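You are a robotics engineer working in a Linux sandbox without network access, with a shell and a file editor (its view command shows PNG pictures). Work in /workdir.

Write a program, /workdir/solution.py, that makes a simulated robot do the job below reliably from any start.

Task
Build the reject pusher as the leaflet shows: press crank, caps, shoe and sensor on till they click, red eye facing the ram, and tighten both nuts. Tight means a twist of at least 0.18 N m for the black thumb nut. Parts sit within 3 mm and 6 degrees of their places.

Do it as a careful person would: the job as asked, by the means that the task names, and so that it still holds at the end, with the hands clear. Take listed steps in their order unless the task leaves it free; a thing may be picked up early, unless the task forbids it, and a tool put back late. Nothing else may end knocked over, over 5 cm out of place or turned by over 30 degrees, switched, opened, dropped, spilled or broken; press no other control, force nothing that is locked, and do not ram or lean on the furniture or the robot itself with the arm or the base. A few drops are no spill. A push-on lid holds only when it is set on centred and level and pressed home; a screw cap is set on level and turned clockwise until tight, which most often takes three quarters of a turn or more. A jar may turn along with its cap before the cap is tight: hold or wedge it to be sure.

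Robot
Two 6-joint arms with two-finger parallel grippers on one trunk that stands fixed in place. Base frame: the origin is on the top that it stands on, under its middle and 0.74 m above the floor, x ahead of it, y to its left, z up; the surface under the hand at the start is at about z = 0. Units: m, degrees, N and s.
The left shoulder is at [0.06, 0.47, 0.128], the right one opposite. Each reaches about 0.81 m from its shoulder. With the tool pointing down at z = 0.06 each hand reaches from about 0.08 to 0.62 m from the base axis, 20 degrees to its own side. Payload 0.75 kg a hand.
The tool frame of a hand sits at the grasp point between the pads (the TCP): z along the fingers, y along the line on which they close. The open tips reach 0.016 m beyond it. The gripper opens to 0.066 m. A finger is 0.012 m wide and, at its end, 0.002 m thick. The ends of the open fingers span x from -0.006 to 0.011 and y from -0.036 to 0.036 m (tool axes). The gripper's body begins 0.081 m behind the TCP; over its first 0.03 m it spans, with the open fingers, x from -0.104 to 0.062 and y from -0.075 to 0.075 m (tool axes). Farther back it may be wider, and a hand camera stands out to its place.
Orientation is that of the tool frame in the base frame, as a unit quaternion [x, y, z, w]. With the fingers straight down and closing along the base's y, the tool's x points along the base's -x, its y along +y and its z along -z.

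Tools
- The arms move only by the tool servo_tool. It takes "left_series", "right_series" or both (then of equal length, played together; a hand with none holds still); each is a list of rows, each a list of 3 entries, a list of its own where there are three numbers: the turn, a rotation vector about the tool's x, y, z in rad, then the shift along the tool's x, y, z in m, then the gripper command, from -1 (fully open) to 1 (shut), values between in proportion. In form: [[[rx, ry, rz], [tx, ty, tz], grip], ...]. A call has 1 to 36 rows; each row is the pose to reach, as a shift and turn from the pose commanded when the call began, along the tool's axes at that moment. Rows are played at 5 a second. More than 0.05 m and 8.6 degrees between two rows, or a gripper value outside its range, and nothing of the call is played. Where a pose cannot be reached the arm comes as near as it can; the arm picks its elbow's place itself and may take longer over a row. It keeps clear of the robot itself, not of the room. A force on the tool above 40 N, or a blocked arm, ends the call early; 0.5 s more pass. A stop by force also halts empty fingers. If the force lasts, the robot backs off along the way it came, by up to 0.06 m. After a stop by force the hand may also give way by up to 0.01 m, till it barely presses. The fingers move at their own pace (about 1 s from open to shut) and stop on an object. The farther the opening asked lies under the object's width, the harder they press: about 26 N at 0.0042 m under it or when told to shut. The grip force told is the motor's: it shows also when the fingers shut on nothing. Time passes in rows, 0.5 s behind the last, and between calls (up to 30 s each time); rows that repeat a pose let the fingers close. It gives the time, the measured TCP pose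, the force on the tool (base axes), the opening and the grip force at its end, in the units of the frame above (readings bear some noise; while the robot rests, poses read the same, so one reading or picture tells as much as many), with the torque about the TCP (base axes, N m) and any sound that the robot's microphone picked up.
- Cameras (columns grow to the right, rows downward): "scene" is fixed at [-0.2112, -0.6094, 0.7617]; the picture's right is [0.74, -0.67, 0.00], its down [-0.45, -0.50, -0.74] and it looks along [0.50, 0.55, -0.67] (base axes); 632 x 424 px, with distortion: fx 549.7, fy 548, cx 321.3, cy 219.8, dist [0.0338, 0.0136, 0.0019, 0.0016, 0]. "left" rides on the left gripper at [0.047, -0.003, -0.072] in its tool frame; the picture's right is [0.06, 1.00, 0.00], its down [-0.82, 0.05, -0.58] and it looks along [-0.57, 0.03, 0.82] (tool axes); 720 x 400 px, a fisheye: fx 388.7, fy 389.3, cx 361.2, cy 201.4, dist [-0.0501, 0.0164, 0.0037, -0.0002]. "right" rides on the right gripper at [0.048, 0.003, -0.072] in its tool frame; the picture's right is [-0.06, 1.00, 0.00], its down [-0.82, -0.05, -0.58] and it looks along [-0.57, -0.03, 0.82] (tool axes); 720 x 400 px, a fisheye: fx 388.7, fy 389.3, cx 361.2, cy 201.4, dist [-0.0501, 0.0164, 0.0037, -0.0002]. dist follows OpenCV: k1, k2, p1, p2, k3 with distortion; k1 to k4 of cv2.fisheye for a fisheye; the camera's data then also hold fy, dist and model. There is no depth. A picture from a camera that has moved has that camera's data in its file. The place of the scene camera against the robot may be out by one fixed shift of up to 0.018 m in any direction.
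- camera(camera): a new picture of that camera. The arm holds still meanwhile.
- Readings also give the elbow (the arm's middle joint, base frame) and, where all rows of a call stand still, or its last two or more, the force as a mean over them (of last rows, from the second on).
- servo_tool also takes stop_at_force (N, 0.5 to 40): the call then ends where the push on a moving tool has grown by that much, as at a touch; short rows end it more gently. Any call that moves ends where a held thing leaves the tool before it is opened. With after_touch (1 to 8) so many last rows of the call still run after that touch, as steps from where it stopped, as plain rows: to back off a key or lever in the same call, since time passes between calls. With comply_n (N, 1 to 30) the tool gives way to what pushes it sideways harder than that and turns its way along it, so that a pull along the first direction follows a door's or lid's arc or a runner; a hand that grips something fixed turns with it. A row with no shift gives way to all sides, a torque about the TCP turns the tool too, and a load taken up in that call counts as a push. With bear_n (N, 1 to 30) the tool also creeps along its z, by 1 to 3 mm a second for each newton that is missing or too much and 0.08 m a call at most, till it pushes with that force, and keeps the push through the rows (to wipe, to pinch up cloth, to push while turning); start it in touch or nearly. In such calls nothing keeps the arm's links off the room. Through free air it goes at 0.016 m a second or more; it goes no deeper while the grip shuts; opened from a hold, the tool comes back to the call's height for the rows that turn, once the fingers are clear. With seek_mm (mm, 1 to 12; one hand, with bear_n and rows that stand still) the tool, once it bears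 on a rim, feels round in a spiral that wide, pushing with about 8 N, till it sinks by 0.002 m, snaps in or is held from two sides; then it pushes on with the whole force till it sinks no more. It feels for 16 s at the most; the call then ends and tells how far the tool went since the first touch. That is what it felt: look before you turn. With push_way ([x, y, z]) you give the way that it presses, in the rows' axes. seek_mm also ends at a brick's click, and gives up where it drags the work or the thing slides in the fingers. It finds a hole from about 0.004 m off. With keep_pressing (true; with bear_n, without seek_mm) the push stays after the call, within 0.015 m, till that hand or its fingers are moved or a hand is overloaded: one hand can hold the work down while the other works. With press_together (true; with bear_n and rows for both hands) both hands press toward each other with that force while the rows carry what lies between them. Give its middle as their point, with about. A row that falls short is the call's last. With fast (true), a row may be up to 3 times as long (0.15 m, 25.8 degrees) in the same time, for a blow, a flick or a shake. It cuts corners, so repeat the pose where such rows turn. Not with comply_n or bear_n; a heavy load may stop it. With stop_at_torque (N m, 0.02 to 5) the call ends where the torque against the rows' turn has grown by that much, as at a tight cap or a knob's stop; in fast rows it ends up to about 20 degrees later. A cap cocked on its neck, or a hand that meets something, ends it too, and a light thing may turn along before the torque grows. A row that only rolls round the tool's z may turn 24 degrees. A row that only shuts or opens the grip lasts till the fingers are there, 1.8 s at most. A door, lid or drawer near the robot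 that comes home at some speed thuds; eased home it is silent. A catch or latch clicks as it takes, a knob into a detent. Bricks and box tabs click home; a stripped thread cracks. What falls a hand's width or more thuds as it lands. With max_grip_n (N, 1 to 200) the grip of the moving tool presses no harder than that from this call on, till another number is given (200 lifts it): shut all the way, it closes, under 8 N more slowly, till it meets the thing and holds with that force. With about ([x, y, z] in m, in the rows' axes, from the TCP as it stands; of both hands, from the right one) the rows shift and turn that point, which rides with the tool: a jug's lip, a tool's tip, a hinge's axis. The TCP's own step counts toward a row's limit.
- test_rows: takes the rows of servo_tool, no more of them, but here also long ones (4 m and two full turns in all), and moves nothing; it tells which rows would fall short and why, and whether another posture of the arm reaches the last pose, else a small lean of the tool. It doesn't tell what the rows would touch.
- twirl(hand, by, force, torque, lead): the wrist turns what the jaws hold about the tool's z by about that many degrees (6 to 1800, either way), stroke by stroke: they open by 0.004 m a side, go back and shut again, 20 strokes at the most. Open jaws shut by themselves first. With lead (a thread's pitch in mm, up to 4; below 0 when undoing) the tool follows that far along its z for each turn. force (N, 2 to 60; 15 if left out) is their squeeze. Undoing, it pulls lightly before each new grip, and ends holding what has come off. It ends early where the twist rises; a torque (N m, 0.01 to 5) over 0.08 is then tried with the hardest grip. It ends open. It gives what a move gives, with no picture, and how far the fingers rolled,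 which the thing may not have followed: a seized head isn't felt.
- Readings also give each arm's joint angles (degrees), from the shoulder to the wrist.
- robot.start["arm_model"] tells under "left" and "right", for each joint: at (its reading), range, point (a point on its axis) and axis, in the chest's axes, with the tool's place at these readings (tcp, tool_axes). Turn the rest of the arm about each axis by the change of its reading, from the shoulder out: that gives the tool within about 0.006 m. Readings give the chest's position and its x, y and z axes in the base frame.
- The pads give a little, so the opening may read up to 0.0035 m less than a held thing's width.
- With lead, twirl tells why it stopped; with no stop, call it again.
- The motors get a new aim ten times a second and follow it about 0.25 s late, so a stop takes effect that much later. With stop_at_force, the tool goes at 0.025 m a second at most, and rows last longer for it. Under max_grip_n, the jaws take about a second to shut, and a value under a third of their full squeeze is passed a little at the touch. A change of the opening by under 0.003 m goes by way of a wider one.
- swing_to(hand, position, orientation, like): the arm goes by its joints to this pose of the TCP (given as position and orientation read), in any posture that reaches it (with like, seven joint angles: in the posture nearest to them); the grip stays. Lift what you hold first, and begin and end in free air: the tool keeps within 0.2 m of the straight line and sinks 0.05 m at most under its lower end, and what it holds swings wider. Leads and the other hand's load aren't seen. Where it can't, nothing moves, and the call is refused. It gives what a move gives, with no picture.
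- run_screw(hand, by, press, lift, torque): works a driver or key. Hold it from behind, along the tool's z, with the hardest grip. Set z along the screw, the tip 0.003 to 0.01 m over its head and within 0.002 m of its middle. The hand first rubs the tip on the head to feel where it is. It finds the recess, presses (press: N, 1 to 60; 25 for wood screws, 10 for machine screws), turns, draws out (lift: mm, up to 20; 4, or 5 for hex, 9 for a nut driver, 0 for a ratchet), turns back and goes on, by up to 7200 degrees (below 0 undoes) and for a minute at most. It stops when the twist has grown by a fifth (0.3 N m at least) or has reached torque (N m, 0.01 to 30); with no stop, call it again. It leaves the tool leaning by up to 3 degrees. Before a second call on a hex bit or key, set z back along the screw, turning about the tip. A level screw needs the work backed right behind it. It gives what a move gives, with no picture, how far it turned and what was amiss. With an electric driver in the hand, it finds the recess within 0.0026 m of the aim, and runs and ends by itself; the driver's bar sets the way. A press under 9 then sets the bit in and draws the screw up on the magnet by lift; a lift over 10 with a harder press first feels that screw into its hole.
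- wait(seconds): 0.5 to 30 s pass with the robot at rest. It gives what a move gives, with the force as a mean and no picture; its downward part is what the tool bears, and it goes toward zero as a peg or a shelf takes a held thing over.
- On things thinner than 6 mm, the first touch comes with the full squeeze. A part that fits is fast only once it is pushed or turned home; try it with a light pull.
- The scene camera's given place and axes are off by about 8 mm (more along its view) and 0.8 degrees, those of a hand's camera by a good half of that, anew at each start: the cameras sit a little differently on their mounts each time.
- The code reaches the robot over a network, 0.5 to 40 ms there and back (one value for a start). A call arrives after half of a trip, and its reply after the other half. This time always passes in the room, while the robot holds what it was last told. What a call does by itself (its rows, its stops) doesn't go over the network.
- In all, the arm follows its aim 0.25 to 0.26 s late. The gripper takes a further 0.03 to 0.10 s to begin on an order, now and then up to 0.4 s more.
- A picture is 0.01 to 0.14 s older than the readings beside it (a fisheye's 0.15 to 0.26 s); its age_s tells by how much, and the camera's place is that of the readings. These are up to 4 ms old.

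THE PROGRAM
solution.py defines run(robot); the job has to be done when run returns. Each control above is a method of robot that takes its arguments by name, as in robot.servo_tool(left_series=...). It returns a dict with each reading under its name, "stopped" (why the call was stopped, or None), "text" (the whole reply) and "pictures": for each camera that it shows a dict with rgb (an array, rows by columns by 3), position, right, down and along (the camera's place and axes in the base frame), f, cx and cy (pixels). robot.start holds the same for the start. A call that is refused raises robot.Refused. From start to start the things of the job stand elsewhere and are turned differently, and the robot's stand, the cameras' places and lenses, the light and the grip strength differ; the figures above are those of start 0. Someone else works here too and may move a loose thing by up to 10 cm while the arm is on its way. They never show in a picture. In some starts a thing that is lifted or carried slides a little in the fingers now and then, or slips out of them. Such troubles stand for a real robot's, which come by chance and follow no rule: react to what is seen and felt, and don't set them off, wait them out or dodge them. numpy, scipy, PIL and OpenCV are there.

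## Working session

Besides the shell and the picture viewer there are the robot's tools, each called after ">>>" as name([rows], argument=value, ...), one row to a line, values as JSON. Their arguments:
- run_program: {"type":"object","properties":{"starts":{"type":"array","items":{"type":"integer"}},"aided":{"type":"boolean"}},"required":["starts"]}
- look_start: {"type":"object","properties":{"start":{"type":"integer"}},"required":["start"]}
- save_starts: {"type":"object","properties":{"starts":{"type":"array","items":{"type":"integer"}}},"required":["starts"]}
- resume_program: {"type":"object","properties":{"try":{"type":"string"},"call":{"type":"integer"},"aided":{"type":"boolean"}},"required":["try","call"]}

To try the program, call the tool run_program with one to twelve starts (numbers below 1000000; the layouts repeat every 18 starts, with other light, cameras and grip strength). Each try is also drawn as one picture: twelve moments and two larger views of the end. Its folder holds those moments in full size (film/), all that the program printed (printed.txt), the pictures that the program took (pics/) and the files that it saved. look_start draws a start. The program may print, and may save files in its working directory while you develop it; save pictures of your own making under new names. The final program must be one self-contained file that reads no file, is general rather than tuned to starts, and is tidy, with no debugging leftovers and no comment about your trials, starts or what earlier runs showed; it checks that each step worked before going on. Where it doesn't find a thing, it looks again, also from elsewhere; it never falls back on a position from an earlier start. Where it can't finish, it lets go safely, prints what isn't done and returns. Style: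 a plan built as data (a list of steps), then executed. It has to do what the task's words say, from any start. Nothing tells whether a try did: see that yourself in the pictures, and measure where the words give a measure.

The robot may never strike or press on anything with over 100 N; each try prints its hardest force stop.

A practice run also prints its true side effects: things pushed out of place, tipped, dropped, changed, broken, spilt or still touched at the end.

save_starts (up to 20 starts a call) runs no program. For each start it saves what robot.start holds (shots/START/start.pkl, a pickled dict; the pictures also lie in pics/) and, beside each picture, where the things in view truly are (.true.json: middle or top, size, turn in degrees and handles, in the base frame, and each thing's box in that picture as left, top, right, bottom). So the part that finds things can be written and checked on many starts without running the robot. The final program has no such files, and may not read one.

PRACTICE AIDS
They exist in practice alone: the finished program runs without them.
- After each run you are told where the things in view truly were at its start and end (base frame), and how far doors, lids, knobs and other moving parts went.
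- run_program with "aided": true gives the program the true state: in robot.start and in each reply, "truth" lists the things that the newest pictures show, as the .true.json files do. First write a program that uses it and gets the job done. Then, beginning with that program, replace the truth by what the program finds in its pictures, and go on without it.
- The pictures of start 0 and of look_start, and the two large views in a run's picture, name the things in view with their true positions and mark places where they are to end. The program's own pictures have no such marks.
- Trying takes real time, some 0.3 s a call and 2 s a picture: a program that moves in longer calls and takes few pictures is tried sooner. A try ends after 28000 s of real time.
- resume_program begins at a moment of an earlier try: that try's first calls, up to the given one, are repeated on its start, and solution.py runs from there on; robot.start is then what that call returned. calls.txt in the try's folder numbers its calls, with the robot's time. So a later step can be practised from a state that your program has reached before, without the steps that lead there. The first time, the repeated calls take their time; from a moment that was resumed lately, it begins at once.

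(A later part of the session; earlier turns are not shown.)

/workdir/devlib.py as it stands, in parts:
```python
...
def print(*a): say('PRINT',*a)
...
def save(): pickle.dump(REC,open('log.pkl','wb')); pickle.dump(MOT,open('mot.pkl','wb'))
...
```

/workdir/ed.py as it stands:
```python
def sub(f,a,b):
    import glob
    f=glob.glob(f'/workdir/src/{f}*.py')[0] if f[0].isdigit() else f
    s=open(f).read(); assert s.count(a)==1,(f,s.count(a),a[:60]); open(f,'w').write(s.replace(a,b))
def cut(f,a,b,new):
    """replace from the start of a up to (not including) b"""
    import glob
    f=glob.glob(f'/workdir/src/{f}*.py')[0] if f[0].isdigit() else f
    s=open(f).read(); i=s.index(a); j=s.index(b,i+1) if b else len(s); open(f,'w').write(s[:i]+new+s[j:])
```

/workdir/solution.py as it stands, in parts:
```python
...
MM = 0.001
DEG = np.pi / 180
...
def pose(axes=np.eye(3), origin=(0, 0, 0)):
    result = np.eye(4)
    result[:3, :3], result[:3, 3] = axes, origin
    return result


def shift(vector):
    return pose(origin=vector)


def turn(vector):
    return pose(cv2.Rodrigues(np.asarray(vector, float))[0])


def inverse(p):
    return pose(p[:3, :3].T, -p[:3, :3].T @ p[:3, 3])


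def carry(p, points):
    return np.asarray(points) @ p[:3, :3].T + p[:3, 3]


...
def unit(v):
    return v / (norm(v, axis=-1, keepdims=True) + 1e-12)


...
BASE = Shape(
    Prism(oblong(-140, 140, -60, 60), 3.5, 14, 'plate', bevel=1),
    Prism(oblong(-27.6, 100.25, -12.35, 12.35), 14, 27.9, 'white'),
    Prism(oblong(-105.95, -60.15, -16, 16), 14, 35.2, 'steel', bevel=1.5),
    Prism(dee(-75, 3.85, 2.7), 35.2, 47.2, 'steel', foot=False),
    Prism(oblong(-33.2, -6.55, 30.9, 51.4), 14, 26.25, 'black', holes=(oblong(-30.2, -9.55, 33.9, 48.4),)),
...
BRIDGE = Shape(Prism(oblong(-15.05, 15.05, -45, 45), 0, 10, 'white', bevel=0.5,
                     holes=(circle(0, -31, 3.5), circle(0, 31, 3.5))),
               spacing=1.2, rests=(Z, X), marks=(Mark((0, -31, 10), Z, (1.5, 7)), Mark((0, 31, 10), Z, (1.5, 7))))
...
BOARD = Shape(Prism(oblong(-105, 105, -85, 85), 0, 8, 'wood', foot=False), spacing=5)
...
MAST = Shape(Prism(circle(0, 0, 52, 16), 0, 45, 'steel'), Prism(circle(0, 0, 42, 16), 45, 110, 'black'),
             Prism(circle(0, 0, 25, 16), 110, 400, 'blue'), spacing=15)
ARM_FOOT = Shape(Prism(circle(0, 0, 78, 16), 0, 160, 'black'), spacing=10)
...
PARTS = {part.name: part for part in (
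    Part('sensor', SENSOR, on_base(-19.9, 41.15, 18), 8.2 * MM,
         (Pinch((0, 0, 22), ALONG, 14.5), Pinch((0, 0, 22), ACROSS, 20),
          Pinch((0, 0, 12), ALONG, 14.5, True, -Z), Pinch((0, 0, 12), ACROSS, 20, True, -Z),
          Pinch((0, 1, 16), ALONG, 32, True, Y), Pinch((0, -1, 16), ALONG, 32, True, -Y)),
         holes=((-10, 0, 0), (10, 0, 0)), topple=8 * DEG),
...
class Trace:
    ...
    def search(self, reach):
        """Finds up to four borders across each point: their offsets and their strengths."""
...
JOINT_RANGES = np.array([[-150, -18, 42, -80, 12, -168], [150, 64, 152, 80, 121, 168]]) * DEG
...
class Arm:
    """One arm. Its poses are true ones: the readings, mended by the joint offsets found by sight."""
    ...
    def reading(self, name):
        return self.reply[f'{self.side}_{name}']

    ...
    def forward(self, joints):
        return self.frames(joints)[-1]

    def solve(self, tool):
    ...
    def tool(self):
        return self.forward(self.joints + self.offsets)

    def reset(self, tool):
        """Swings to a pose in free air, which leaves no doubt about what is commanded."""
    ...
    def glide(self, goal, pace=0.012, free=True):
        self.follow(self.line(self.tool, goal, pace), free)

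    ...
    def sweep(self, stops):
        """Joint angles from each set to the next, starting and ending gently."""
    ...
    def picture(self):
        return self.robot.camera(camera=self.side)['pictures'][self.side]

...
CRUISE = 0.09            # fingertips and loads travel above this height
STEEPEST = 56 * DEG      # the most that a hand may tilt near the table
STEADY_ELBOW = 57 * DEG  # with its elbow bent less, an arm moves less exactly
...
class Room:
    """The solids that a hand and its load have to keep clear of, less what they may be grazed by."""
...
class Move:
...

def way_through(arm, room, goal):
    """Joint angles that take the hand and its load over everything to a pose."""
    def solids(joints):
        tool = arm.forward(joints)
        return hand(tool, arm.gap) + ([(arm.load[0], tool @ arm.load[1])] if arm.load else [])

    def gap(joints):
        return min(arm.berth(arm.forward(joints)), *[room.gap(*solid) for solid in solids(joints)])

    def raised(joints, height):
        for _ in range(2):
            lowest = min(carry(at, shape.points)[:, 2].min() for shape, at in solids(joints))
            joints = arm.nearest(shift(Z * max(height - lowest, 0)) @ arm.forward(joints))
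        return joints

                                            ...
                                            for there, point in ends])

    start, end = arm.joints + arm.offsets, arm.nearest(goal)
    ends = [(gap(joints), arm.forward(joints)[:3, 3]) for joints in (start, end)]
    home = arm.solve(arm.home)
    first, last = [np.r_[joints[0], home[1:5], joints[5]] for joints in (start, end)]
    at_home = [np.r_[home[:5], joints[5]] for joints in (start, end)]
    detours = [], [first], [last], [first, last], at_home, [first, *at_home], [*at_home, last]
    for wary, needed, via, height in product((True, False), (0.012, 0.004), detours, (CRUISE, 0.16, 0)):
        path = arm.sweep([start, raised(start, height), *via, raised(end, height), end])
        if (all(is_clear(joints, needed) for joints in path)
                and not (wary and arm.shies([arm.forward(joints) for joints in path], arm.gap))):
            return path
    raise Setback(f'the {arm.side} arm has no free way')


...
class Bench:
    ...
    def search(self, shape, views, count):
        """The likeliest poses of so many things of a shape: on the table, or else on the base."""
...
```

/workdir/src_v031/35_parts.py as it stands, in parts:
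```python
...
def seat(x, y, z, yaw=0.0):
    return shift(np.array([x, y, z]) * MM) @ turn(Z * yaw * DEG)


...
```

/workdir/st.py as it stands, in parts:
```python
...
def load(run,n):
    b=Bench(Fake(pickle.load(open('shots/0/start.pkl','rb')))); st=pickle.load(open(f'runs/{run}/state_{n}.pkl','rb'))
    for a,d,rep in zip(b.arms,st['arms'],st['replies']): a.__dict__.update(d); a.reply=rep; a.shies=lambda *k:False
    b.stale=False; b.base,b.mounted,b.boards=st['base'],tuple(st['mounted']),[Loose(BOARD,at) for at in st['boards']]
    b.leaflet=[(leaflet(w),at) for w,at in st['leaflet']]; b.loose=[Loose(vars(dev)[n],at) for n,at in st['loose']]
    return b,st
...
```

View /workdir/runs/044_start120/lift.png

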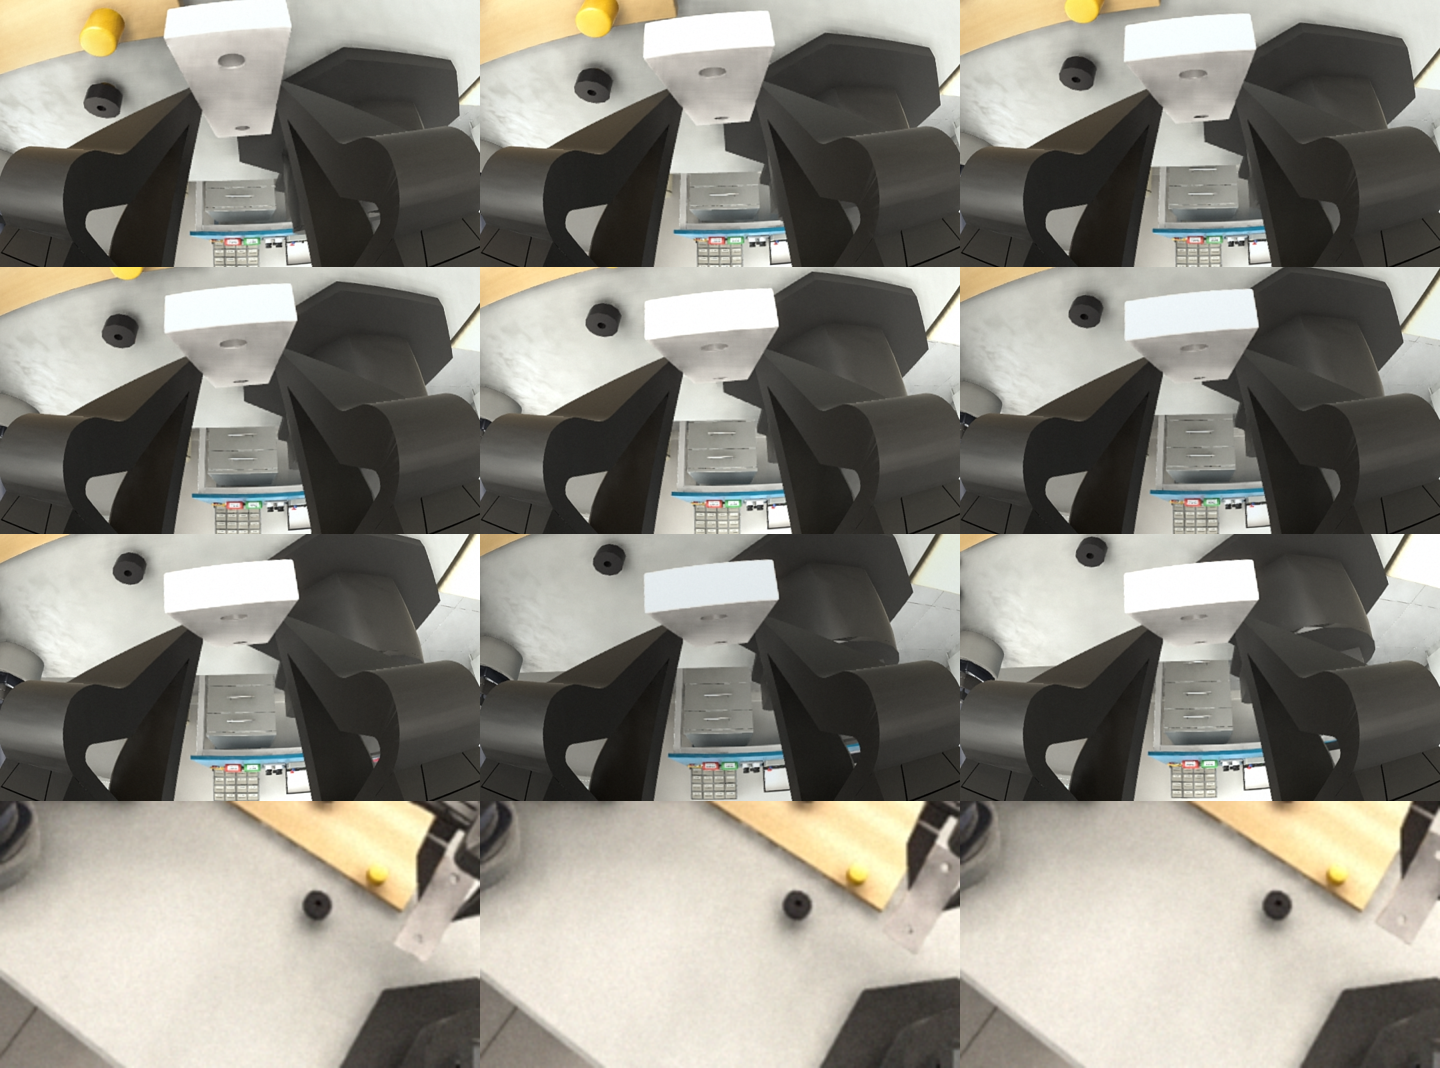

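```bash
cd /workdir && cp final_041.py solution.py && cat >> solution.py <<'E'

def run(robot):
    class R:
        start=robot.wait(seconds=0.5); Refused=robot.Refused
        def __getattr__(s,n): return getattr(robot,n)
    JOINT_RANGES[0,1]=-35*DEG
    a=Arm(R(),'right'); a.grip=1.0
    at=shift([.172,-.375,.024])@turn(-Z*88*DEG); held=inverse(a.tool)@at
    a.reset(a.tool); a.glide(shift([.07,0,0])@a.tool); a.glide(shift(.08*Z)@a.tool); a.picture()
    foot=a.shoulder*[1,1,0]
    def T(az,r,z): return shift(foot)@turn(Z*az*DEG)@shift([(r+45)*MM,0,(z-5)*MM])@turn(-Z*90*DEG)@inverse(held)
    for az in (-15,20,45,70,95):
        out=[]
        for z in (150,120,95,75,55,35):
            a.glide(T(az,160,z),0.03); res='-'
            for r in range(144,70,-6):
                try: a.glide(T(az,r,z),free=False)
                except Setback as e: res=f'(shy {r})'; break
                rr=norm((carry(a.tool@held,0*Z)-foot)[:2])*1000-45
                F=np.dot(a.reading('wrist_force'),carry(turn(Z*az*DEG),X))
                if rr-r>3.5: res=f'{rr:.0f} F{F:.0f}'; break
            out.append(f'z{z}: {res}')
            try: a.glide(T(az,160,z),0.03)
            except Setback: a.reset(T(az,160,z))
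        a.glide(T(az,160,150),0.03); a.picture()
        print(az,' | '.join(out))
E
```

```text
(no output)
```

>>> resume_program(try="041_start120", call=462)

```text
start 120: the program crashed; ended at 455 s after 6 calls; force stops 0; side effects: pusher bridge is still touched; picture: runs/045_start120/film.png
truly, at the start (base frame, m): pusher base with its motor middle [0.224, 0.031, 0.034], turned 28.0 degrees; green ram middle [0.326, 0.489, 0.018], turned 5.0 degrees; purple link middle [0.303, 0.266, 0.019], turned -90.0 degrees; white bridge middle [0.17, -0.375, 0.005], turned -88.0 degrees; pink crank disc middle [0.172, 0.311, 0.021], turned 83.0 degrees; yellow pin cap middle [0.174, -0.119, 0.007], turned 68.0 degrees; yellow pin cap middle [0.192, -0.316, 0.015], turned -55.0 degrees; black thumb nut middle [0.242, -0.236, 0.016], turned -63.0 degrees; black thumb nut middle [0.134, -0.285, 0.008], turned 79.0 degrees; pink pusher shoe middle [0.345, -0.181, 0.018], turned 172.0 degrees; blue sensor middle [0.393, 0.367, 0.016], turned 88.0 degrees; left parts board of the reject pusher middle [0.263, 0.314, 0.008], turned -90.0 degrees; leaflet middle [0.547, 0.104, 0.133], turned -105.0 degrees; right parts board of the reject pusher middle [0.263, -0.246, 0.004], turned -90.0 degrees
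truly, at the end (base frame, m): pusher base with its motor middle [0.224, 0.031, 0.034], turned 28.0 degrees; green ram middle [0.275, 0.058, 0.046], turned 28.0 degrees; purple link middle [0.303, 0.266, 0.019], turned -90.0 degrees; white bridge middle [0.245, -0.372, 0.109], turned -88.0 degrees; pink crank disc middle [0.158, -0.004, 0.05], turned 29.0 degrees; yellow pin cap middle [0.174, -0.119, 0.007], turned 68.0 degrees; yellow pin cap middle [0.192, -0.315, 0.015], turned -55.0 degrees; black thumb nut middle [0.242, -0.235, 0.016], turned -63.0 degrees; black thumb nut middle [0.134, -0.285, 0.008], turned 79.0 degrees; pink pusher shoe middle [0.346, -0.18, 0.018], turned 172.0 degrees; blue sensor middle [0.187, 0.058, 0.034], turned 28.0 degrees; right parts board of the reject pusher middle [0.263, -0.245, 0.004], turned -90.0 degrees; left parts board of the reject pusher middle [0.263, 0.314, 0.008], turned -90.0 degrees; leaflet middle [0.547, 0.104, 0.133], turned -105.0 degrees
Traceback (most recent call last):
  File "solution.py", line 1951, in run
    a.glide(T(az,160,z),0.03); res='-'
    ~~~~~~~^^^^^^^^^^^^^^^^^^
  File "solution.py", line 1056, in glide
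    self.follow(self.line(self.tool, goal, pace), free)
    ~~~~~~~~~~~^^^^^^^^^^^^^^^^^^^^^^^^^^^^^^^^^^^^^^^^
  File "solution.py", line 1039, in follow
    self.play(commands + commands[-1:] * 2)
    ~~~~~~~~~^^^^^^^^^^^^^^^^^^^^^^^^^^^^^^
  File "solution.py", line 1023, in play
    self.send([untwist(back @ self.forward(step)) for step in batch], batch[-1])
    ~~~~~~~~~^^^^^^^^^^^^^^^^^^^^^^^^^^^^^^^^^^^^^^^^^^^^^^^^^^^^^^^^^^^^^^^^^^^
  File "solution.py", line 1007, in send
    reply = self.note(self.robot.servo_tool(**self.series(rows, self.grip), **options))
                      ~~~~~~~~~~~~~~~~~~~~~^^^^^^^^^^^^^^^^^^^^^^^^^^^^^^^^^^^^^^^^^^^
Refused: row 8 steps farther than a row can; nothing moved
```

```bash
cd /workdir && cp final_041.py solution.py; python3 - <<'E'
import glob,re
from PIL import Image
fs=sorted(glob.glob('runs/045_start120/pics/*right.png'),key=lambda f:int(re.search(r'/(\d+)_[a-z]+\.png',f).group(1)))[-6:]
im=Image.new('RGB',(1080,400))
for k,f in enumerate(fs): im.paste(Image.open(f).resize((360,200)),(360*(k%3),200*(k//3)))
im.save('v/probe.png')
E
```

```text
(no output)
```

View /workdir/v/probe.png

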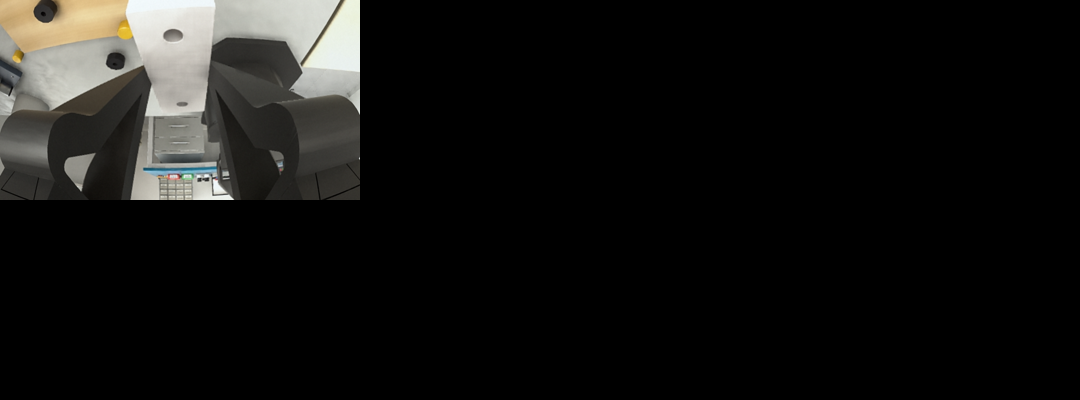

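```bash
cd /workdir && cp runs/045_start120/solution.py solution.py && python3 - <<'E'
s=open('solution.py').read()
s=s.replace("@shift([(r+45)*MM,0,(z-5)*MM])@turn(-Z*90*DEG)@inverse(held)","@shift([r*MM,0,(z-5)*MM])@turn(-Z*135*DEG)@shift(-C)@inverse(held)")
s=s.replace("    foot=a.shoulder","    C=np.array([15,-45,0])*MM\n    foot=a.shoulder")
s=s.replace("rr=norm((carry(a.tool@held,0*Z)-foot)[:2])*1000-45","P=(carry(a.tool@held,C)-foot)*1000; Q=(carry(T(az,r,z)@held,C)-foot)*1000")
s=s.replace("if rr-r>3.5: res=f'{rr:.0f} F{F:.0f}'; break","if norm((P-Q)[:2])>3.5: res=f'{P.round().astype(int)} lag{(P-Q).round().astype(int)}'; break")
open('solution.py','w').write(s)
E
```

```text
(no output)
```

>>> resume_program(try="041_start120", call=462)

```text
start 120: the program ran to its end; ended at 933 s after 397 calls; force stops 0; side effects: pusher bridge is still touched; picture: runs/046_start120/film.png
truly, at the start (base frame, m): pusher base with its motor middle [0.224, 0.031, 0.034], turned 28.0 degrees; green ram middle [0.326, 0.489, 0.018], turned 5.0 degrees; purple link middle [0.303, 0.266, 0.019], turned -90.0 degrees; white bridge middle [0.17, -0.375, 0.005], turned -88.0 degrees; pink crank disc middle [0.172, 0.311, 0.021], turned 83.0 degrees; yellow pin cap middle [0.174, -0.119, 0.007], turned 68.0 degrees; yellow pin cap middle [0.192, -0.316, 0.015], turned -55.0 degrees; black thumb nut middle [0.242, -0.236, 0.016], turned -63.0 degrees; black thumb nut middle [0.134, -0.285, 0.008], turned 79.0 degrees; pink pusher shoe middle [0.345, -0.181, 0.018], turned 172.0 degrees; blue sensor middle [0.393, 0.367, 0.016], turned 88.0 degrees; left parts board of the reject pusher middle [0.263, 0.314, 0.008], turned -90.0 degrees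; leaflet middle [0.547, 0.104, 0.133], turned -105.0 degrees; right parts board of the reject pusher middle [0.263, -0.246, 0.004], turned -90.0 degrees
truly, at the end (base frame, m): pusher base with its motor middle [0.224, 0.031, 0.034], turned 28.0 degrees; green ram middle [0.275, 0.058, 0.046], turned 28.0 degrees; purple link middle [0.303, 0.266, 0.019], turned -90.0 degrees; white bridge middle [0.058, -0.266, 0.15], turned -40.0 degrees; pink crank disc middle [0.158, -0.004, 0.05], turned 29.0 degrees; yellow pin cap middle [0.174, -0.119, 0.007], turned 68.0 degrees; yellow pin cap middle [0.192, -0.315, 0.015], turned -55.0 degrees; black thumb nut middle [0.134, -0.285, 0.008], turned 79.0 degrees; pink pusher shoe middle [0.346, -0.18, 0.018], turned 172.0 degrees; blue sensor middle [0.187, 0.058, 0.034], turned 28.0 degrees; right parts board of the reject pusher middle [0.263, -0.245, 0.004], turned -90.0 degrees; left parts board of the reject pusher middle [0.263, 0.314, 0.008], turned -90.0 degrees; leaflet middle [0.547, 0.104, 0.133], turned -105.0 degrees
-15 z150: - | z120: - | z95: - | z75: [105 -26  70] lag[7 0 0] | z55: [105 -25  51] lag[7 1 1] | z35: [105 -27  30] lag[ 7 -1  0]
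20 z150: - | z120: - | z95: - | z75: [102  39  70] lag[6 4 0] | z55: [102  39  50] lag[6 4 0] | z35: [102  39  30] lag[6 4 0]
45 z150: - | z120: - | z95: - | z75: [76 79 70] lag[3 7 0] | z55: [76 79 50] lag[4 7 0] | z35: [77 78 30] lag[5 6 0]
70 z150: - | z120: - | z95: - | z75: [31 90 68] lag[ 0  5 -2] | z55: [31 90 50] lag[0 5 0] | z35: [33 90 29] lag[ 2  5 -1]
95 z150: - | z120: - | z95: - | z75: [-11 104  70] lag[-2  3  0] | z55: [-11 104  49] lag[-2  3 -1] | z35: [-13 103  29] lag[-4  8 -1]
```

```bash
cd /workdir && cp final_041.py solution.py
```

```text
(no output)
```

```bash
cd /workdir && python3 - <<'E'
from ed import *
sub('60','''STEEPEST = 56''','''FOOT_REACH = 0.125       # a load nearer than this to an arm's first axis catches under its foot as it rises
STEEPEST = 56''')
sub('60','''def way_through(arm, room, goal):''','''def off_foot(arm):
    """The joint angles that draw the hand out level, till its load is free to rise past the arm's foot."""
    tool = arm.tool
    for shape, at in arm.carried:
        nearest = min((carry(at, shape.points) - arm.shoulder) * [1, 1, 0], key=norm)
        tool = shift(unit(nearest) * max(FOOT_REACH - norm(nearest), 0)) @ tool
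    return arm.solve(tool)


def way_through(arm, room, goal):''')
sub('60','''    for wary, needed, via, height in product((True, False), (0.012, 0.004), detours, (CRUISE, 0.16, 0)):
        path = arm.sweep([start, raised(start, height), *via, raised(end, height), end])
''','''    for out, wary, needed, via, height in product((off_foot(arm), start), (True, False), (0.012, 0.004), detours,
                                                  (CRUISE, 0.16, 0)):
        path = arm.sweep([start, out, raised(out, height), *via, raised(end, height), end])
''')
E
cat src/*.py > solution.py && cp solution.py final_047.py && python3 tidy.py && python3 -m py_compile solution.py && md5sum solution.py
python3 - <<'E'
import pickle
exec(open('solution.py').read())
np.set_printoptions(precision=1,suppress=True)
d='runs/033_start84'; R=pickle.load(open(d+'/log.pkl','rb')); st=pickle.load(open(d+'/state_401.pkl','rb'))
a=Arm.__new__(Arm); a.__dict__.update(st['arms'][1]); r=R[75]; a.joints=r['joints']; a.reply={'right_gripper_width':.029}
held=inverse(r['tool'])@r['fits'][0][1]; a.load=BRIDGE,held; a.shies=lambda *k:False
room=Room([(MAST,pose()),(ARM_FOOT,shift(a.shoulder*[1,1,0])),(BASE,st['base'])]+[(BOARD,b) for b in st['boards']]+[(globals()[n],at) for n,at in st['loose'] if n!='BRIDGE'])
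for q in way_through(a,room,st['base']@shift(.04*Z)@PARTS['bridge'].seat@inverse(held))[:8]:
    P=carry(a.forward(q)@held,BRIDGE.points); print('r %.0f top %.0f'%(norm((P-a.shoulder)[:,:2],axis=1).min()*1000,P[:,2].max()*1000),end='; ')
E
```

```text
lines 1948 long [] trailing []
unused top [] dupes []
undefined []
suspicious [(1919, "print(f'{name}: {setback}')"), (1938, "print(f'standing clear: {setback}')"), (1947, "print('Not done:', ', '.join(name for _, name in steps))")]
14c35051a41c31f27a753604e4a67585  solution.py
r 125 top 35; r 127 top 52; r 127 top 83; r 125 top 101; r 130 top 101; r 145 top 103; r 168 top 106; r 199 top 109; 
```

>>> run_program(starts=[138,156,174,143,142,135,127,129,132,141])

```text
start 138: the program ran to its end; ended at 1392 s after 800 calls; force stops 0; side effects: none; picture: runs/047_start138/film.png
truly, at the start (base frame, m): pusher base with its motor middle [0.224, 0.031, 0.034], turned 28.0 degrees; green ram middle [0.326, 0.489, 0.018], turned 5.0 degrees; purple link middle [0.303, 0.266, 0.019], turned -90.0 degrees; white bridge middle [0.17, -0.375, 0.005], turned -88.0 degrees; pink crank disc middle [0.172, 0.311, 0.021], turned 83.0 degrees; yellow pin cap middle [0.174, -0.119, 0.007], turned 68.0 degrees; yellow pin cap middle [0.192, -0.316, 0.015], turned -55.0 degrees; black thumb nut middle [0.242, -0.236, 0.016], turned -63.0 degrees; black thumb nut middle [0.134, -0.285, 0.008], turned 79.0 degrees; pink pusher shoe middle [0.345, -0.181, 0.018], turned 172.0 degrees; blue sensor middle [0.393, 0.367, 0.016], turned 88.0 degrees; left parts board of the reject pusher middle [0.263, 0.314, 0.008], turned -90.0 degrees; right parts board of the reject pusher middle [0.263, -0.246,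 0.004], turned -90.0 degrees; leaflet middle [0.547, 0.104, 0.133], turned -105.0 degrees
truly, at the end (base frame, m): pusher base with its motor middle [0.224, 0.031, 0.034], turned 28.0 degrees; green ram middle [0.275, 0.058, 0.046], turned 28.0 degrees; purple link middle [0.303, 0.266, 0.019], turned -90.0 degrees; white bridge middle [0.17, -0.375, 0.005], turned -88.0 degrees; pink crank disc middle [0.158, -0.004, 0.05], turned 27.0 degrees; yellow pin cap middle [0.174, -0.119, 0.007], turned 68.0 degrees; yellow pin cap middle [0.192, -0.316, 0.015], turned -55.0 degrees; black thumb nut middle [0.242, -0.236, 0.016], turned -63.0 degrees; black thumb nut middle [0.134, -0.285, 0.008], turned 79.0 degrees; pink pusher shoe middle [0.345, -0.181, 0.018], turned 172.0 degrees; blue sensor middle [0.187, 0.058, 0.034], turned 28.0 degrees; left parts board of the reject pusher middle [0.263, 0.314, 0.008], turned -90.0 degrees; right parts board of the reject pusher middle [0.263, -0.246, 0.004], turned -90.0 degrees; leaflet middle [0.547, 0.104, 0.133], turned -105.0 degrees
bridge: it is not where it was seen
bridge: it is not where it was seen
bridge: it is not where it was seen
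bridge: it is not where it was seen
bridge: it is not where it was seen
bridge: it is not where it was seen
Not done: bridge, first nut, second nut, link, crank cap, ram cap, shoe

start 156: the program ran to its end; ended at 1459 s after 1532 calls; force stops 1, the hardest at 41 N; side effects: none; picture: runs/047_start156/film.png
truly, at the start (base frame, m): pusher base with its motor middle [0.224, 0.031, 0.034], turned 28.0 degrees; green ram middle [0.326, 0.489, 0.018], turned 5.0 degrees; purple link middle [0.303, 0.266, 0.019], turned -90.0 degrees; white bridge middle [0.17, -0.375, 0.005], turned -88.0 degrees; pink crank disc middle [0.172, 0.311, 0.021], turned 83.0 degrees; yellow pin cap middle [0.174, -0.119, 0.007], turned 68.0 degrees; yellow pin cap middle [0.192, -0.316, 0.015], turned -55.0 degrees; black thumb nut middle [0.242, -0.236, 0.016], turned -63.0 degrees; black thumb nut middle [0.134, -0.285, 0.008], turned 79.0 degrees; pink pusher shoe middle [0.345, -0.181, 0.018], turned 172.0 degrees; blue sensor middle [0.393, 0.367, 0.016], turned 88.0 degrees; left parts board of the reject pusher middle [0.263, 0.314, 0.008], turned -90.0 degrees; right parts board of the reject pusher middle [0.263, -0.246, 0.004], turned -90.0 degrees; leaflet middle [0.547, 0.104, 0.133], turned -105.0 degrees
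truly, at the end (base frame, m): pusher base with its motor middle [0.223, 0.033, 0.034], turned 29.0 degrees; green ram middle [0.274, 0.062, 0.046], turned 30.0 degrees; purple link middle [0.188, 0.023, 0.052], turned 16.0 degrees; white bridge middle [0.277, 0.064, 0.053], turned -151.0 degrees; pink crank disc middle [0.157, -0.003, 0.05], turned 29.0 degrees; yellow pin cap middle [0.149, 0.012, 0.063], turned 25.0 degrees; yellow pin cap middle [0.226, 0.035, 0.063], turned -16.0 degrees; black thumb nut middle [0.262, 0.091, 0.066], turned -80.0 degrees; black thumb nut middle [0.292, 0.036, 0.066], turned -24.0 degrees; pink pusher shoe middle [0.326, 0.092, 0.058], turned 30.0 degrees; blue sensor middle [0.185, 0.059, 0.034], turned 29.0 degrees; left parts board of the reject pusher middle [0.263, 0.314, 0.008], turned -90.0 degrees; right parts board of the reject pusher middle [0.263, -0.244, 0.004], turned -90.0 degrees; leaflet middle [0.547, 0.104, 0.133], turned -105.0 degrees
bridge: stopped in row 6 (right hand): the force on the tool passed its limit at 41 N (the readings are from after the stop); the commanded pose is now the measured one

start 174: the program ran to its end; ended at 2307 s after 1721 calls; force stops 0; side effects: none; picture: runs/047_start174/film.png
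truly, at the start (base frame, m): pusher base with its motor middle [0.224, 0.031, 0.034], turned 28.0 degrees; green ram middle [0.326, 0.489, 0.018], turned 5.0 degrees; purple link middle [0.303, 0.266, 0.019], turned -90.0 degrees; white bridge middle [0.17, -0.375, 0.005], turned -88.0 degrees; pink crank disc middle [0.172, 0.311, 0.021], turned 83.0 degrees; yellow pin cap middle [0.174, -0.119, 0.007], turned 68.0 degrees; yellow pin cap middle [0.192, -0.316, 0.015], turned -55.0 degrees; black thumb nut middle [0.242, -0.236, 0.016], turned -63.0 degrees; black thumb nut middle [0.134, -0.285, 0.008], turned 79.0 degrees; pink pusher shoe middle [0.345, -0.181, 0.018], turned 172.0 degrees; blue sensor middle [0.393, 0.367, 0.016], turned 88.0 degrees; left parts board of the reject pusher middle [0.263, 0.314, 0.008], turned -90.0 degrees; right parts board of the reject pusher middle [0.263, -0.246, 0.004], turned -90.0 degrees; leaflet middle [0.547, 0.104, 0.133], turned -105.0 degrees
truly, at the end (base frame, m): pusher base with its motor middle [0.23, 0.032, 0.034], turned 29.0 degrees; green ram middle [0.28, 0.06, 0.046], turned 29.0 degrees; purple link middle [0.213, 0.054, 0.04], turned 62.0 degrees; white bridge middle [0.284, 0.063, 0.053], turned -151.0 degrees; pink crank disc middle [0.164, -0.004, 0.05], turned 28.0 degrees; yellow pin cap middle [0.174, -0.119, 0.007], turned 68.0 degrees; yellow pin cap middle [0.192, -0.316, 0.015], turned -55.0 degrees; black thumb nut middle [0.269, 0.089, 0.066], turned -85.0 degrees; black thumb nut middle [0.299, 0.035, 0.066], turned 32.0 degrees; pink pusher shoe middle [0.345, -0.181, 0.018], turned 172.0 degrees; blue sensor middle [0.192, 0.059, 0.034], turned 29.0 degrees; left parts board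 of the reject pusher middle [0.263, 0.314, 0.008], turned -90.0 degrees; right parts board of the reject pusher middle [0.263, -0.246, 0.004], turned -90.0 degrees; leaflet middle [0.547, 0.104, 0.133], turned -105.0 degrees
bridge: the fingers did not get round it
second nut: the base is not where it was seen
link: stopped in row 21 (left hand): the held thing left the tool; the commanded pose is now the measured one
link: it is not where it was seen
link: it is not where it was seen
link: it was not found
link: it was not found
link: it is not where it was seen
Not done: link, crank cap, ram cap, shoe

start 143: the program ran to its end; ended at 1462 s after 1444 calls; force stops 0; side effects: none; picture: runs/047_start143/film.png
truly, at the start (base frame, m): pusher base with its motor middle [0.272, 0.042, 0.034], turned -90.0 degrees; green ram middle [0.026, 0.301, 0.018], turned 53.0 degrees; purple link middle [0.303, 0.266, 0.019], turned -90.0 degrees; white bridge middle [0.381, -0.178, 0.005], turned -179.0 degrees; pink crank disc middle [0.253, 0.489, 0.014], turned -177.0 degrees; yellow pin cap middle [0.38, -0.058, 0.007], turned 162.0 degrees; yellow pin cap middle [0.288, -0.245, 0.015], turned 150.0 degrees; black thumb nut middle [0.095, -0.32, 0.008], turned 46.0 degrees; black thumb nut middle [0.248, -0.405, 0.008], turned -168.0 degrees; pink pusher shoe middle [0.114, -0.052, 0.01], turned 171.0 degrees; blue sensor middle [0.186, 0.115, 0.016], turned -6.0 degrees; right parts board of the reject pusher middle [0.263, -0.246, 0.004], turned -90.0 degrees; leaflet middle [0.539, 0.093, 0.133], turned -90.0 degrees; left parts board of the reject pusher middle [0.263, 0.314, 0.008], turned -90.0 degrees
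truly, at the end (base frame, m): pusher base with its motor middle [0.272, 0.042, 0.034], turned -90.0 degrees; green ram middle [0.272, -0.015, 0.046], turned -90.0 degrees; purple link middle [0.282, 0.079, 0.052], turned -103.0 degrees; white bridge middle [0.272, -0.019, 0.053], turned 90.0 degrees; pink crank disc middle [0.273, 0.117, 0.05], turned -90.0 degrees; yellow pin cap middle [0.291, 0.117, 0.063], turned -42.0 degrees; yellow pin cap middle [0.273, 0.04, 0.063], turned -167.0 degrees; black thumb nut middle [0.303, -0.02, 0.066], turned 51.0 degrees; black thumb nut middle [0.241, -0.019, 0.066], turned -161.0 degrees; pink pusher shoe middle [0.272, -0.076, 0.058], turned -90.0 degrees; blue sensor middle [0.313, 0.062, 0.034], turned -91.0 degrees; left parts board of the reject pusher middle [0.263, 0.314, 0.008], turned -90.0 degrees; right parts board of the reject pusher middle [0.263, -0.246, 0.004], turned -90.0 degrees; leaflet middle [0.539, 0.093, 0.133], turned -90.0 degrees
ram: it is not where it was seen

start 142: the program ran to its end; ended at 1523 s after 1574 calls; force stops 0; side effects: none; picture: runs/047_start142/film.png
truly, at the start (base frame, m): pusher base with its motor middle [0.149, -0.014, 0.034], turned 79.0 degrees; green ram middle [0.034, 0.199, 0.018], turned 18.0 degrees; purple link middle [0.303, 0.216, 0.019], turned -90.0 degrees; white bridge middle [0.173, -0.227, 0.011], turned 180.0 degrees; pink crank disc middle [0.111, 0.333, 0.014], turned 95.0 degrees; yellow pin cap middle [0.368, -0.272, 0.007], turned 152.0 degrees; yellow pin cap middle [0.376, -0.161, 0.007], turned -66.0 degrees; black thumb nut middle [0.372, 0.021, 0.008], turned -118.0 degrees; black thumb nut middle [0.244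, -0.459, 0.008], turned 82.0 degrees; pink pusher shoe middle [0.356, -0.365, 0.016], turned -78.0 degrees; blue sensor middle [0.219, 0.439, 0.016], turned 154.0 degrees; leaflet middle [0.507, -0.07, 0.133], turned -90.0 degrees; left parts board of the reject pusher middle [0.263, 0.264, 0.008], turned -90.0 degrees; right parts board of the reject pusher middle [0.263, -0.296, 0.004], turned -90.0 degrees
truly, at the end (base frame, m): pusher base with its motor middle [0.152, -0.011, 0.034], turned 78.0 degrees; green ram middle [0.164, 0.047, 0.046], turned 78.0 degrees; purple link middle [0.136, -0.044, 0.052], turned 65.0 degrees; white bridge middle [0.165, 0.05, 0.053], turned -102.0 degrees; pink crank disc middle [0.136, -0.084, 0.05], turned 78.0 degrees; yellow pin cap middle [0.152, -0.007, 0.063], turned 58.0 degrees; yellow pin cap middle [0.118, -0.08, 0.063], turned -146.0 degrees; black thumb nut middle [0.134, 0.056, 0.066], turned -87.0 degrees; black thumb nut middle [0.195, 0.043, 0.066], turned -114.0 degrees; pink pusher shoe middle [0.177, 0.107, 0.058], turned 78.0 degrees; blue sensor middle [0.107, -0.022, 0.034], turned 78.0 degrees; right parts board of the reject pusher middle [0.263, -0.296, 0.004], turned -90.0 degrees; left parts board of the reject pusher middle [0.263, 0.264, 0.008], turned -90.0 degrees; leaflet middle [0.507, -0.07, 0.133], turned -90.0 degrees

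start 135: the program ran to its end; ended at 1565 s after 1328 calls; force stops 0; side effects: none; picture: runs/047_start135/film.png
truly, at the start (base frame, m): pusher base with its motor middle [0.236, 0.034, 0.034], turned 34.0 degrees; green ram middle [0.133, 0.303, 0.023], turned 160.0 degrees; purple link middle [0.303, 0.266, 0.019], turned -90.0 degrees; white bridge middle [0.171, -0.338, 0.012], turned 2.0 degrees; pink crank disc middle [0.436, 0.3, 0.014], turned -84.0 degrees; yellow pin cap middle [0.252, -0.348, 0.009], turned 171.0 degrees; yellow pin cap middle [0.298, -0.387, 0.007], turned -128.0 degrees; black thumb nut middle [0.437, -0.305, 0.008], turned -49.0 degrees; black thumb nut middle [0.224, -0.411, 0.008], turned 8.0 degrees; pink pusher shoe middle [0.141, -0.208, 0.014], turned 141.0 degrees; blue sensor middle [0.179, 0.392, 0.024], turned -113.0 degrees; leaflet middle [0.54, -0.043, 0.133], turned -79.0 degrees; left parts board of the reject pusher middle [0.263, 0.314, 0.008], turned -90.0 degrees; right parts board of the reject pusher middle [0.25, -0.231, 0.004], turned -96.0 degrees
truly, at the end (base frame, m): pusher base with its motor middle [0.235, 0.037, 0.034], turned 35.0 degrees; green ram middle [0.283, 0.07, 0.046], turned 34.0 degrees; purple link middle [0.2, 0.023, 0.052], turned 21.0 degrees; white bridge middle [0.287, 0.072, 0.053], turned -145.0 degrees; pink crank disc middle [0.174, -0.006, 0.05], turned 34.0 degrees; yellow pin cap middle [0.163, 0.009, 0.063], turned 74.0 degrees; yellow pin cap middle [0.238, 0.038, 0.063], turned 46.0 degrees; black thumb nut middle [0.269, 0.097, 0.066], turned -24.0 degrees; black thumb nut middle [0.304, 0.046, 0.066], turned -177.0 degrees; pink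 pusher shoe middle [0.333, 0.104, 0.058], turned 35.0 degrees; blue sensor middle [0.196, 0.059, 0.034], turned 35.0 degrees; left parts board of the reject pusher middle [0.263, 0.314, 0.008], turned -90.0 degrees; right parts board of the reject pusher middle [0.25, -0.231, 0.004], turned -96.0 degrees; leaflet middle [0.54, -0.043, 0.133], turned -79.0 degrees

start 127: the program ran to its end; ended at 1651 s after 1371 calls; force stops 0; side effects: none; picture: runs/047_start127/film.png
truly, at the start (base frame, m): pusher base with its motor middle [0.226, -0.003, 0.034], turned -87.0 degrees; green ram middle [0.118, 0.27, 0.023], turned 128.0 degrees; purple link middle [0.277, 0.243, 0.019], turned -98.0 degrees; white bridge middle [0.352, 0.023, 0.005], turned 143.0 degrees; pink crank disc middle [0.364, 0.269, 0.014], turned -120.0 degrees; yellow pin cap middle [0.175, -0.19, 0.015], turned 40.0 degrees; yellow pin cap middle [0.267, -0.414, 0.007], turned 20.0 degrees; black thumb nut middle [0.317, -0.414, 0.012], turned 5.0 degrees; black thumb nut middle [0.371, -0.215, 0.008], turned 84.0 degrees; pink pusher shoe middle [0.188, -0.367, 0.018], turned 134.0 degrees; blue sensor middle [0.229, 0.341, 0.024], turned -61.0 degrees; leaflet middle [0.539, -0.084, 0.133], turned -97.0 degrees; left parts board of the reject pusher middle [0.243, 0.296, 0.008], turned -98.0 degrees; right parts board of the reject pusher middle [0.252, -0.289, 0.004], turned -94.0 degrees
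truly, at the end (base frame, m): pusher base with its motor middle [0.224, -0.005, 0.034], turned -87.0 degrees; green ram middle [0.227, -0.063, 0.046], turned -87.0 degrees; purple link middle [0.231, 0.032, 0.052], turned -101.0 degrees; white bridge middle [0.228, -0.067, 0.053], turned -87.0 degrees; pink crank disc middle [0.221, 0.07, 0.05], turned -87.0 degrees; yellow pin cap middle [0.239, 0.071, 0.063], turned 177.0 degrees; yellow pin cap middle [0.224, -0.008, 0.063], turned 23.0 degrees; black thumb nut middle [0.196, -0.068, 0.066], turned -49.0 degrees; black thumb nut middle [0.258, -0.065, 0.066], turned 115.0 degrees; pink pusher shoe middle [0.23, -0.124, 0.058], turned -87.0 degrees; blue sensor middle [0.264, 0.017, 0.034], turned -87.0 degrees; right parts board of the reject pusher middle [0.252, -0.289, 0.004], turned -94.0 degrees; left parts board of the reject pusher middle [0.243, 0.296, 0.008], turned -98.0 degrees; leaflet middle [0.539, -0.084, 0.133], turned -97.0 degrees
bridge: it has moved
bridge: it is not where it was seen

start 129: the program ran to its end; ended at 1470 s after 1733 calls; force stops 0; side effects: none; picture: runs/047_start129/film.png
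truly, at the start (base frame, m): pusher base with its motor middle [0.213, -0.016, 0.034], turned -90.0 degrees; green ram middle [0.085, 0.202, 0.024], turned -169.0 degrees; purple link middle [0.235, 0.222, 0.019], turned -98.0 degrees; white bridge middle [0.413, -0.346, 0.005], turned -142.0 degrees; pink crank disc middle [0.176, 0.333, 0.022], turned -86.0 degrees; yellow pin cap middle [0.074, -0.316, 0.007], turned 95.0 degrees; yellow pin cap middle [0.163, -0.343, 0.015], turned 83.0 degrees; black thumb nut middle [0.307, -0.188, 0.011], turned 156.0 degrees; black thumb nut middle [0.079, -0.269, 0.008], turned 114.0 degrees; pink pusher shoe middle [0.219, -0.21, 0.018], turned 50.0 degrees; blue sensor middle [0.199, 0.204, 0.024], turned -107.0 degrees; leaflet middle [0.479, 0.066, 0.133], turned -78.0 degrees; left parts board of the reject pusher middle [0.202, 0.275, 0.008], turned -98.0 degrees; right parts board of the reject pusher middle [0.223, -0.301, 0.004], turned -90.0 degrees
truly, at the end (base frame, m): pusher base with its motor middle [0.212, -0.017, 0.034], turned -90.0 degrees; green ram middle [0.212, -0.073, 0.046], turned -90.0 degrees; purple link middle [0.222, 0.02, 0.052], turned -103.0 degrees; white bridge middle [0.212, -0.079, 0.053], turned -90.0 degrees; pink crank disc middle [0.213, 0.058, 0.05], turned -91.0 degrees; yellow pin cap middle [0.212, -0.018, 0.063], turned 41.0 degrees; yellow pin cap middle [0.231, 0.058, 0.063], turned -107.0 degrees; black thumb nut middle [0.243, -0.079, 0.066], turned 124.0 degrees; black thumb nut middle [0.181, -0.079, 0.066], turned 49.0 degrees; pink pusher shoe middle [0.211, -0.134, 0.058], turned -90.0 degrees; blue sensor middle [0.254, 0.003, 0.034], turned -90.0 degrees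; right parts board of the reject pusher middle [0.223, -0.301, 0.004], turned -90.0 degrees; left parts board of the reject pusher middle [0.202, 0.275, 0.008], turned -98.0 degrees; leaflet middle [0.479, 0.066, 0.133], turned -78.0 degrees
crank: it is not where it was seen

start 132: the program ran to its end; ended at 1460 s after 1091 calls; force stops 0; side effects: none; picture: runs/047_start132/film.png
truly, at the start (base frame, m): pusher base with its motor middle [0.303, 0.038, 0.034], turned -90.0 degrees; green ram middle [0.375, 0.401, 0.023], turned -119.0 degrees; purple link middle [0.303, 0.266, 0.019], turned -90.0 degrees; white bridge middle [0.294, -0.205, 0.013], turned -8.0 degrees; pink crank disc middle [0.264, 0.465, 0.014], turned -116.0 degrees; yellow pin cap middle [0.326, -0.329, 0.015], turned 179.0 degrees; yellow pin cap middle [0.22, -0.401, 0.007], turned -20.0 degrees; black thumb nut middle [0.259, -0.34, 0.016], turned -149.0 degrees; black thumb nut middle [0.17, -0.011, 0.008], turned 53.0 degrees; pink pusher shoe middle [0.393, -0.236, 0.01], turned 144.0 degrees; blue sensor middle [0.378, 0.223, 0.01], turned -12.0 degrees; leaflet middle [0.55, 0.038, 0.133], turned -80.0 degrees; left parts board of the reject pusher middle [0.263, 0.314, 0.008], turned -90.0 degrees; right parts board of the reject pusher middle [0.249, -0.239, 0.004], turned -82.0 degrees
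truly, at the end (base frame, m): pusher base with its motor middle [0.302, 0.038, 0.034], turned -91.0 degrees; green ram middle [0.302, -0.02, 0.046], turned -91.0 degrees; purple link middle [0.313, 0.073, 0.052], turned -103.0 degrees; white bridge middle [0.302, -0.024, 0.053], turned -90.0 degrees; pink crank disc middle [0.303, 0.113, 0.05], turned -90.0 degrees; yellow pin cap middle [0.321, 0.113, 0.063], turned 59.0 degrees; yellow pin cap middle [0.303, 0.035, 0.063], turned 158.0 degrees; black thumb nut middle [0.271, -0.024, 0.066], turned -162.0 degrees; black thumb nut middle [0.333, -0.025, 0.066], turned 66.0 degrees; pink pusher shoe middle [0.302, -0.081, 0.058], turned -91.0 degrees; blue sensor middle [0.344, 0.057, 0.034], turned -91.0 degrees; left parts board of the reject pusher middle [0.263, 0.314, 0.008], turned -90.0 degrees; right parts board of the reject pusher middle [0.249, -0.24, 0.004], turned -82.0 degrees; leaflet middle [0.55, 0.038, 0.133], turned -80.0 degrees
sensor: it is not where it was seen

start 141: the program ran to its end; ended at 1526 s after 1220 calls; force stops 0; side effects: none; picture: runs/047_start141/film.png
truly, at the start (base frame, m): pusher base with its motor middle [0.263, -0.016, 0.034], turned -90.0 degrees; green ram middle [0.164, 0.14, 0.016], turned -2.0 degrees; purple link middle [0.304, 0.225, 0.019], turned -90.0 degrees; white bridge middle [0.31, -0.213, 0.013], turned 71.0 degrees; pink crank disc middle [0.024, 0.192, 0.014], turned -140.0 degrees; yellow pin cap middle [0.404, -0.367, 0.007], turned -131.0 degrees; yellow pin cap middle [0.166, -0.235, 0.01], turned -86.0 degrees; black thumb nut middle [0.301, -0.467, 0.008], turned 98.0 degrees; black thumb nut middle [0.058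, -0.263, 0.008], turned 46.0 degrees; pink pusher shoe middle [0.231, -0.443, 0.01], turned 122.0 degrees; blue sensor middle [0.07, 0.264, 0.016], turned 3.0 degrees; left parts board of the reject pusher middle [0.263, 0.272, 0.008], turned -90.0 degrees; leaflet middle [0.524, -0.086, 0.133], turned -98.0 degrees; right parts board of the reject pusher middle [0.257, -0.305, 0.004], turned -93.0 degrees
truly, at the end (base frame, m): pusher base with its motor middle [0.262, -0.017, 0.034], turned -90.0 degrees; green ram middle [0.262, -0.075, 0.046], turned -91.0 degrees; purple link middle [0.272, 0.019, 0.052], turned -103.0 degrees; white bridge middle [0.262, -0.078, 0.053], turned 90.0 degrees; pink crank disc middle [0.263, 0.058, 0.05], turned -90.0 degrees; yellow pin cap middle [0.262, -0.02, 0.063], turned -56.0 degrees; yellow pin cap middle [0.281, 0.058, 0.063], turned -143.0 degrees; black thumb nut middle [0.231, -0.079, 0.066], turned 152.0 degrees; black thumb nut middle [0.293, -0.079, 0.066], turned 8.0 degrees; pink pusher shoe middle [0.261, -0.136, 0.058], turned -90.0 degrees; blue sensor middle [0.303, 0.003, 0.034], turned -91.0 degrees; right parts board of the reject pusher middle [0.257, -0.305, 0.004], turned -93.0 degrees; left parts board of the reject pusher middle [0.263, 0.272, 0.008], turned -90.0 degrees; leaflet middle [0.524, -0.086, 0.133], turned -98.0 degrees
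ram: it is not where it was seen
```

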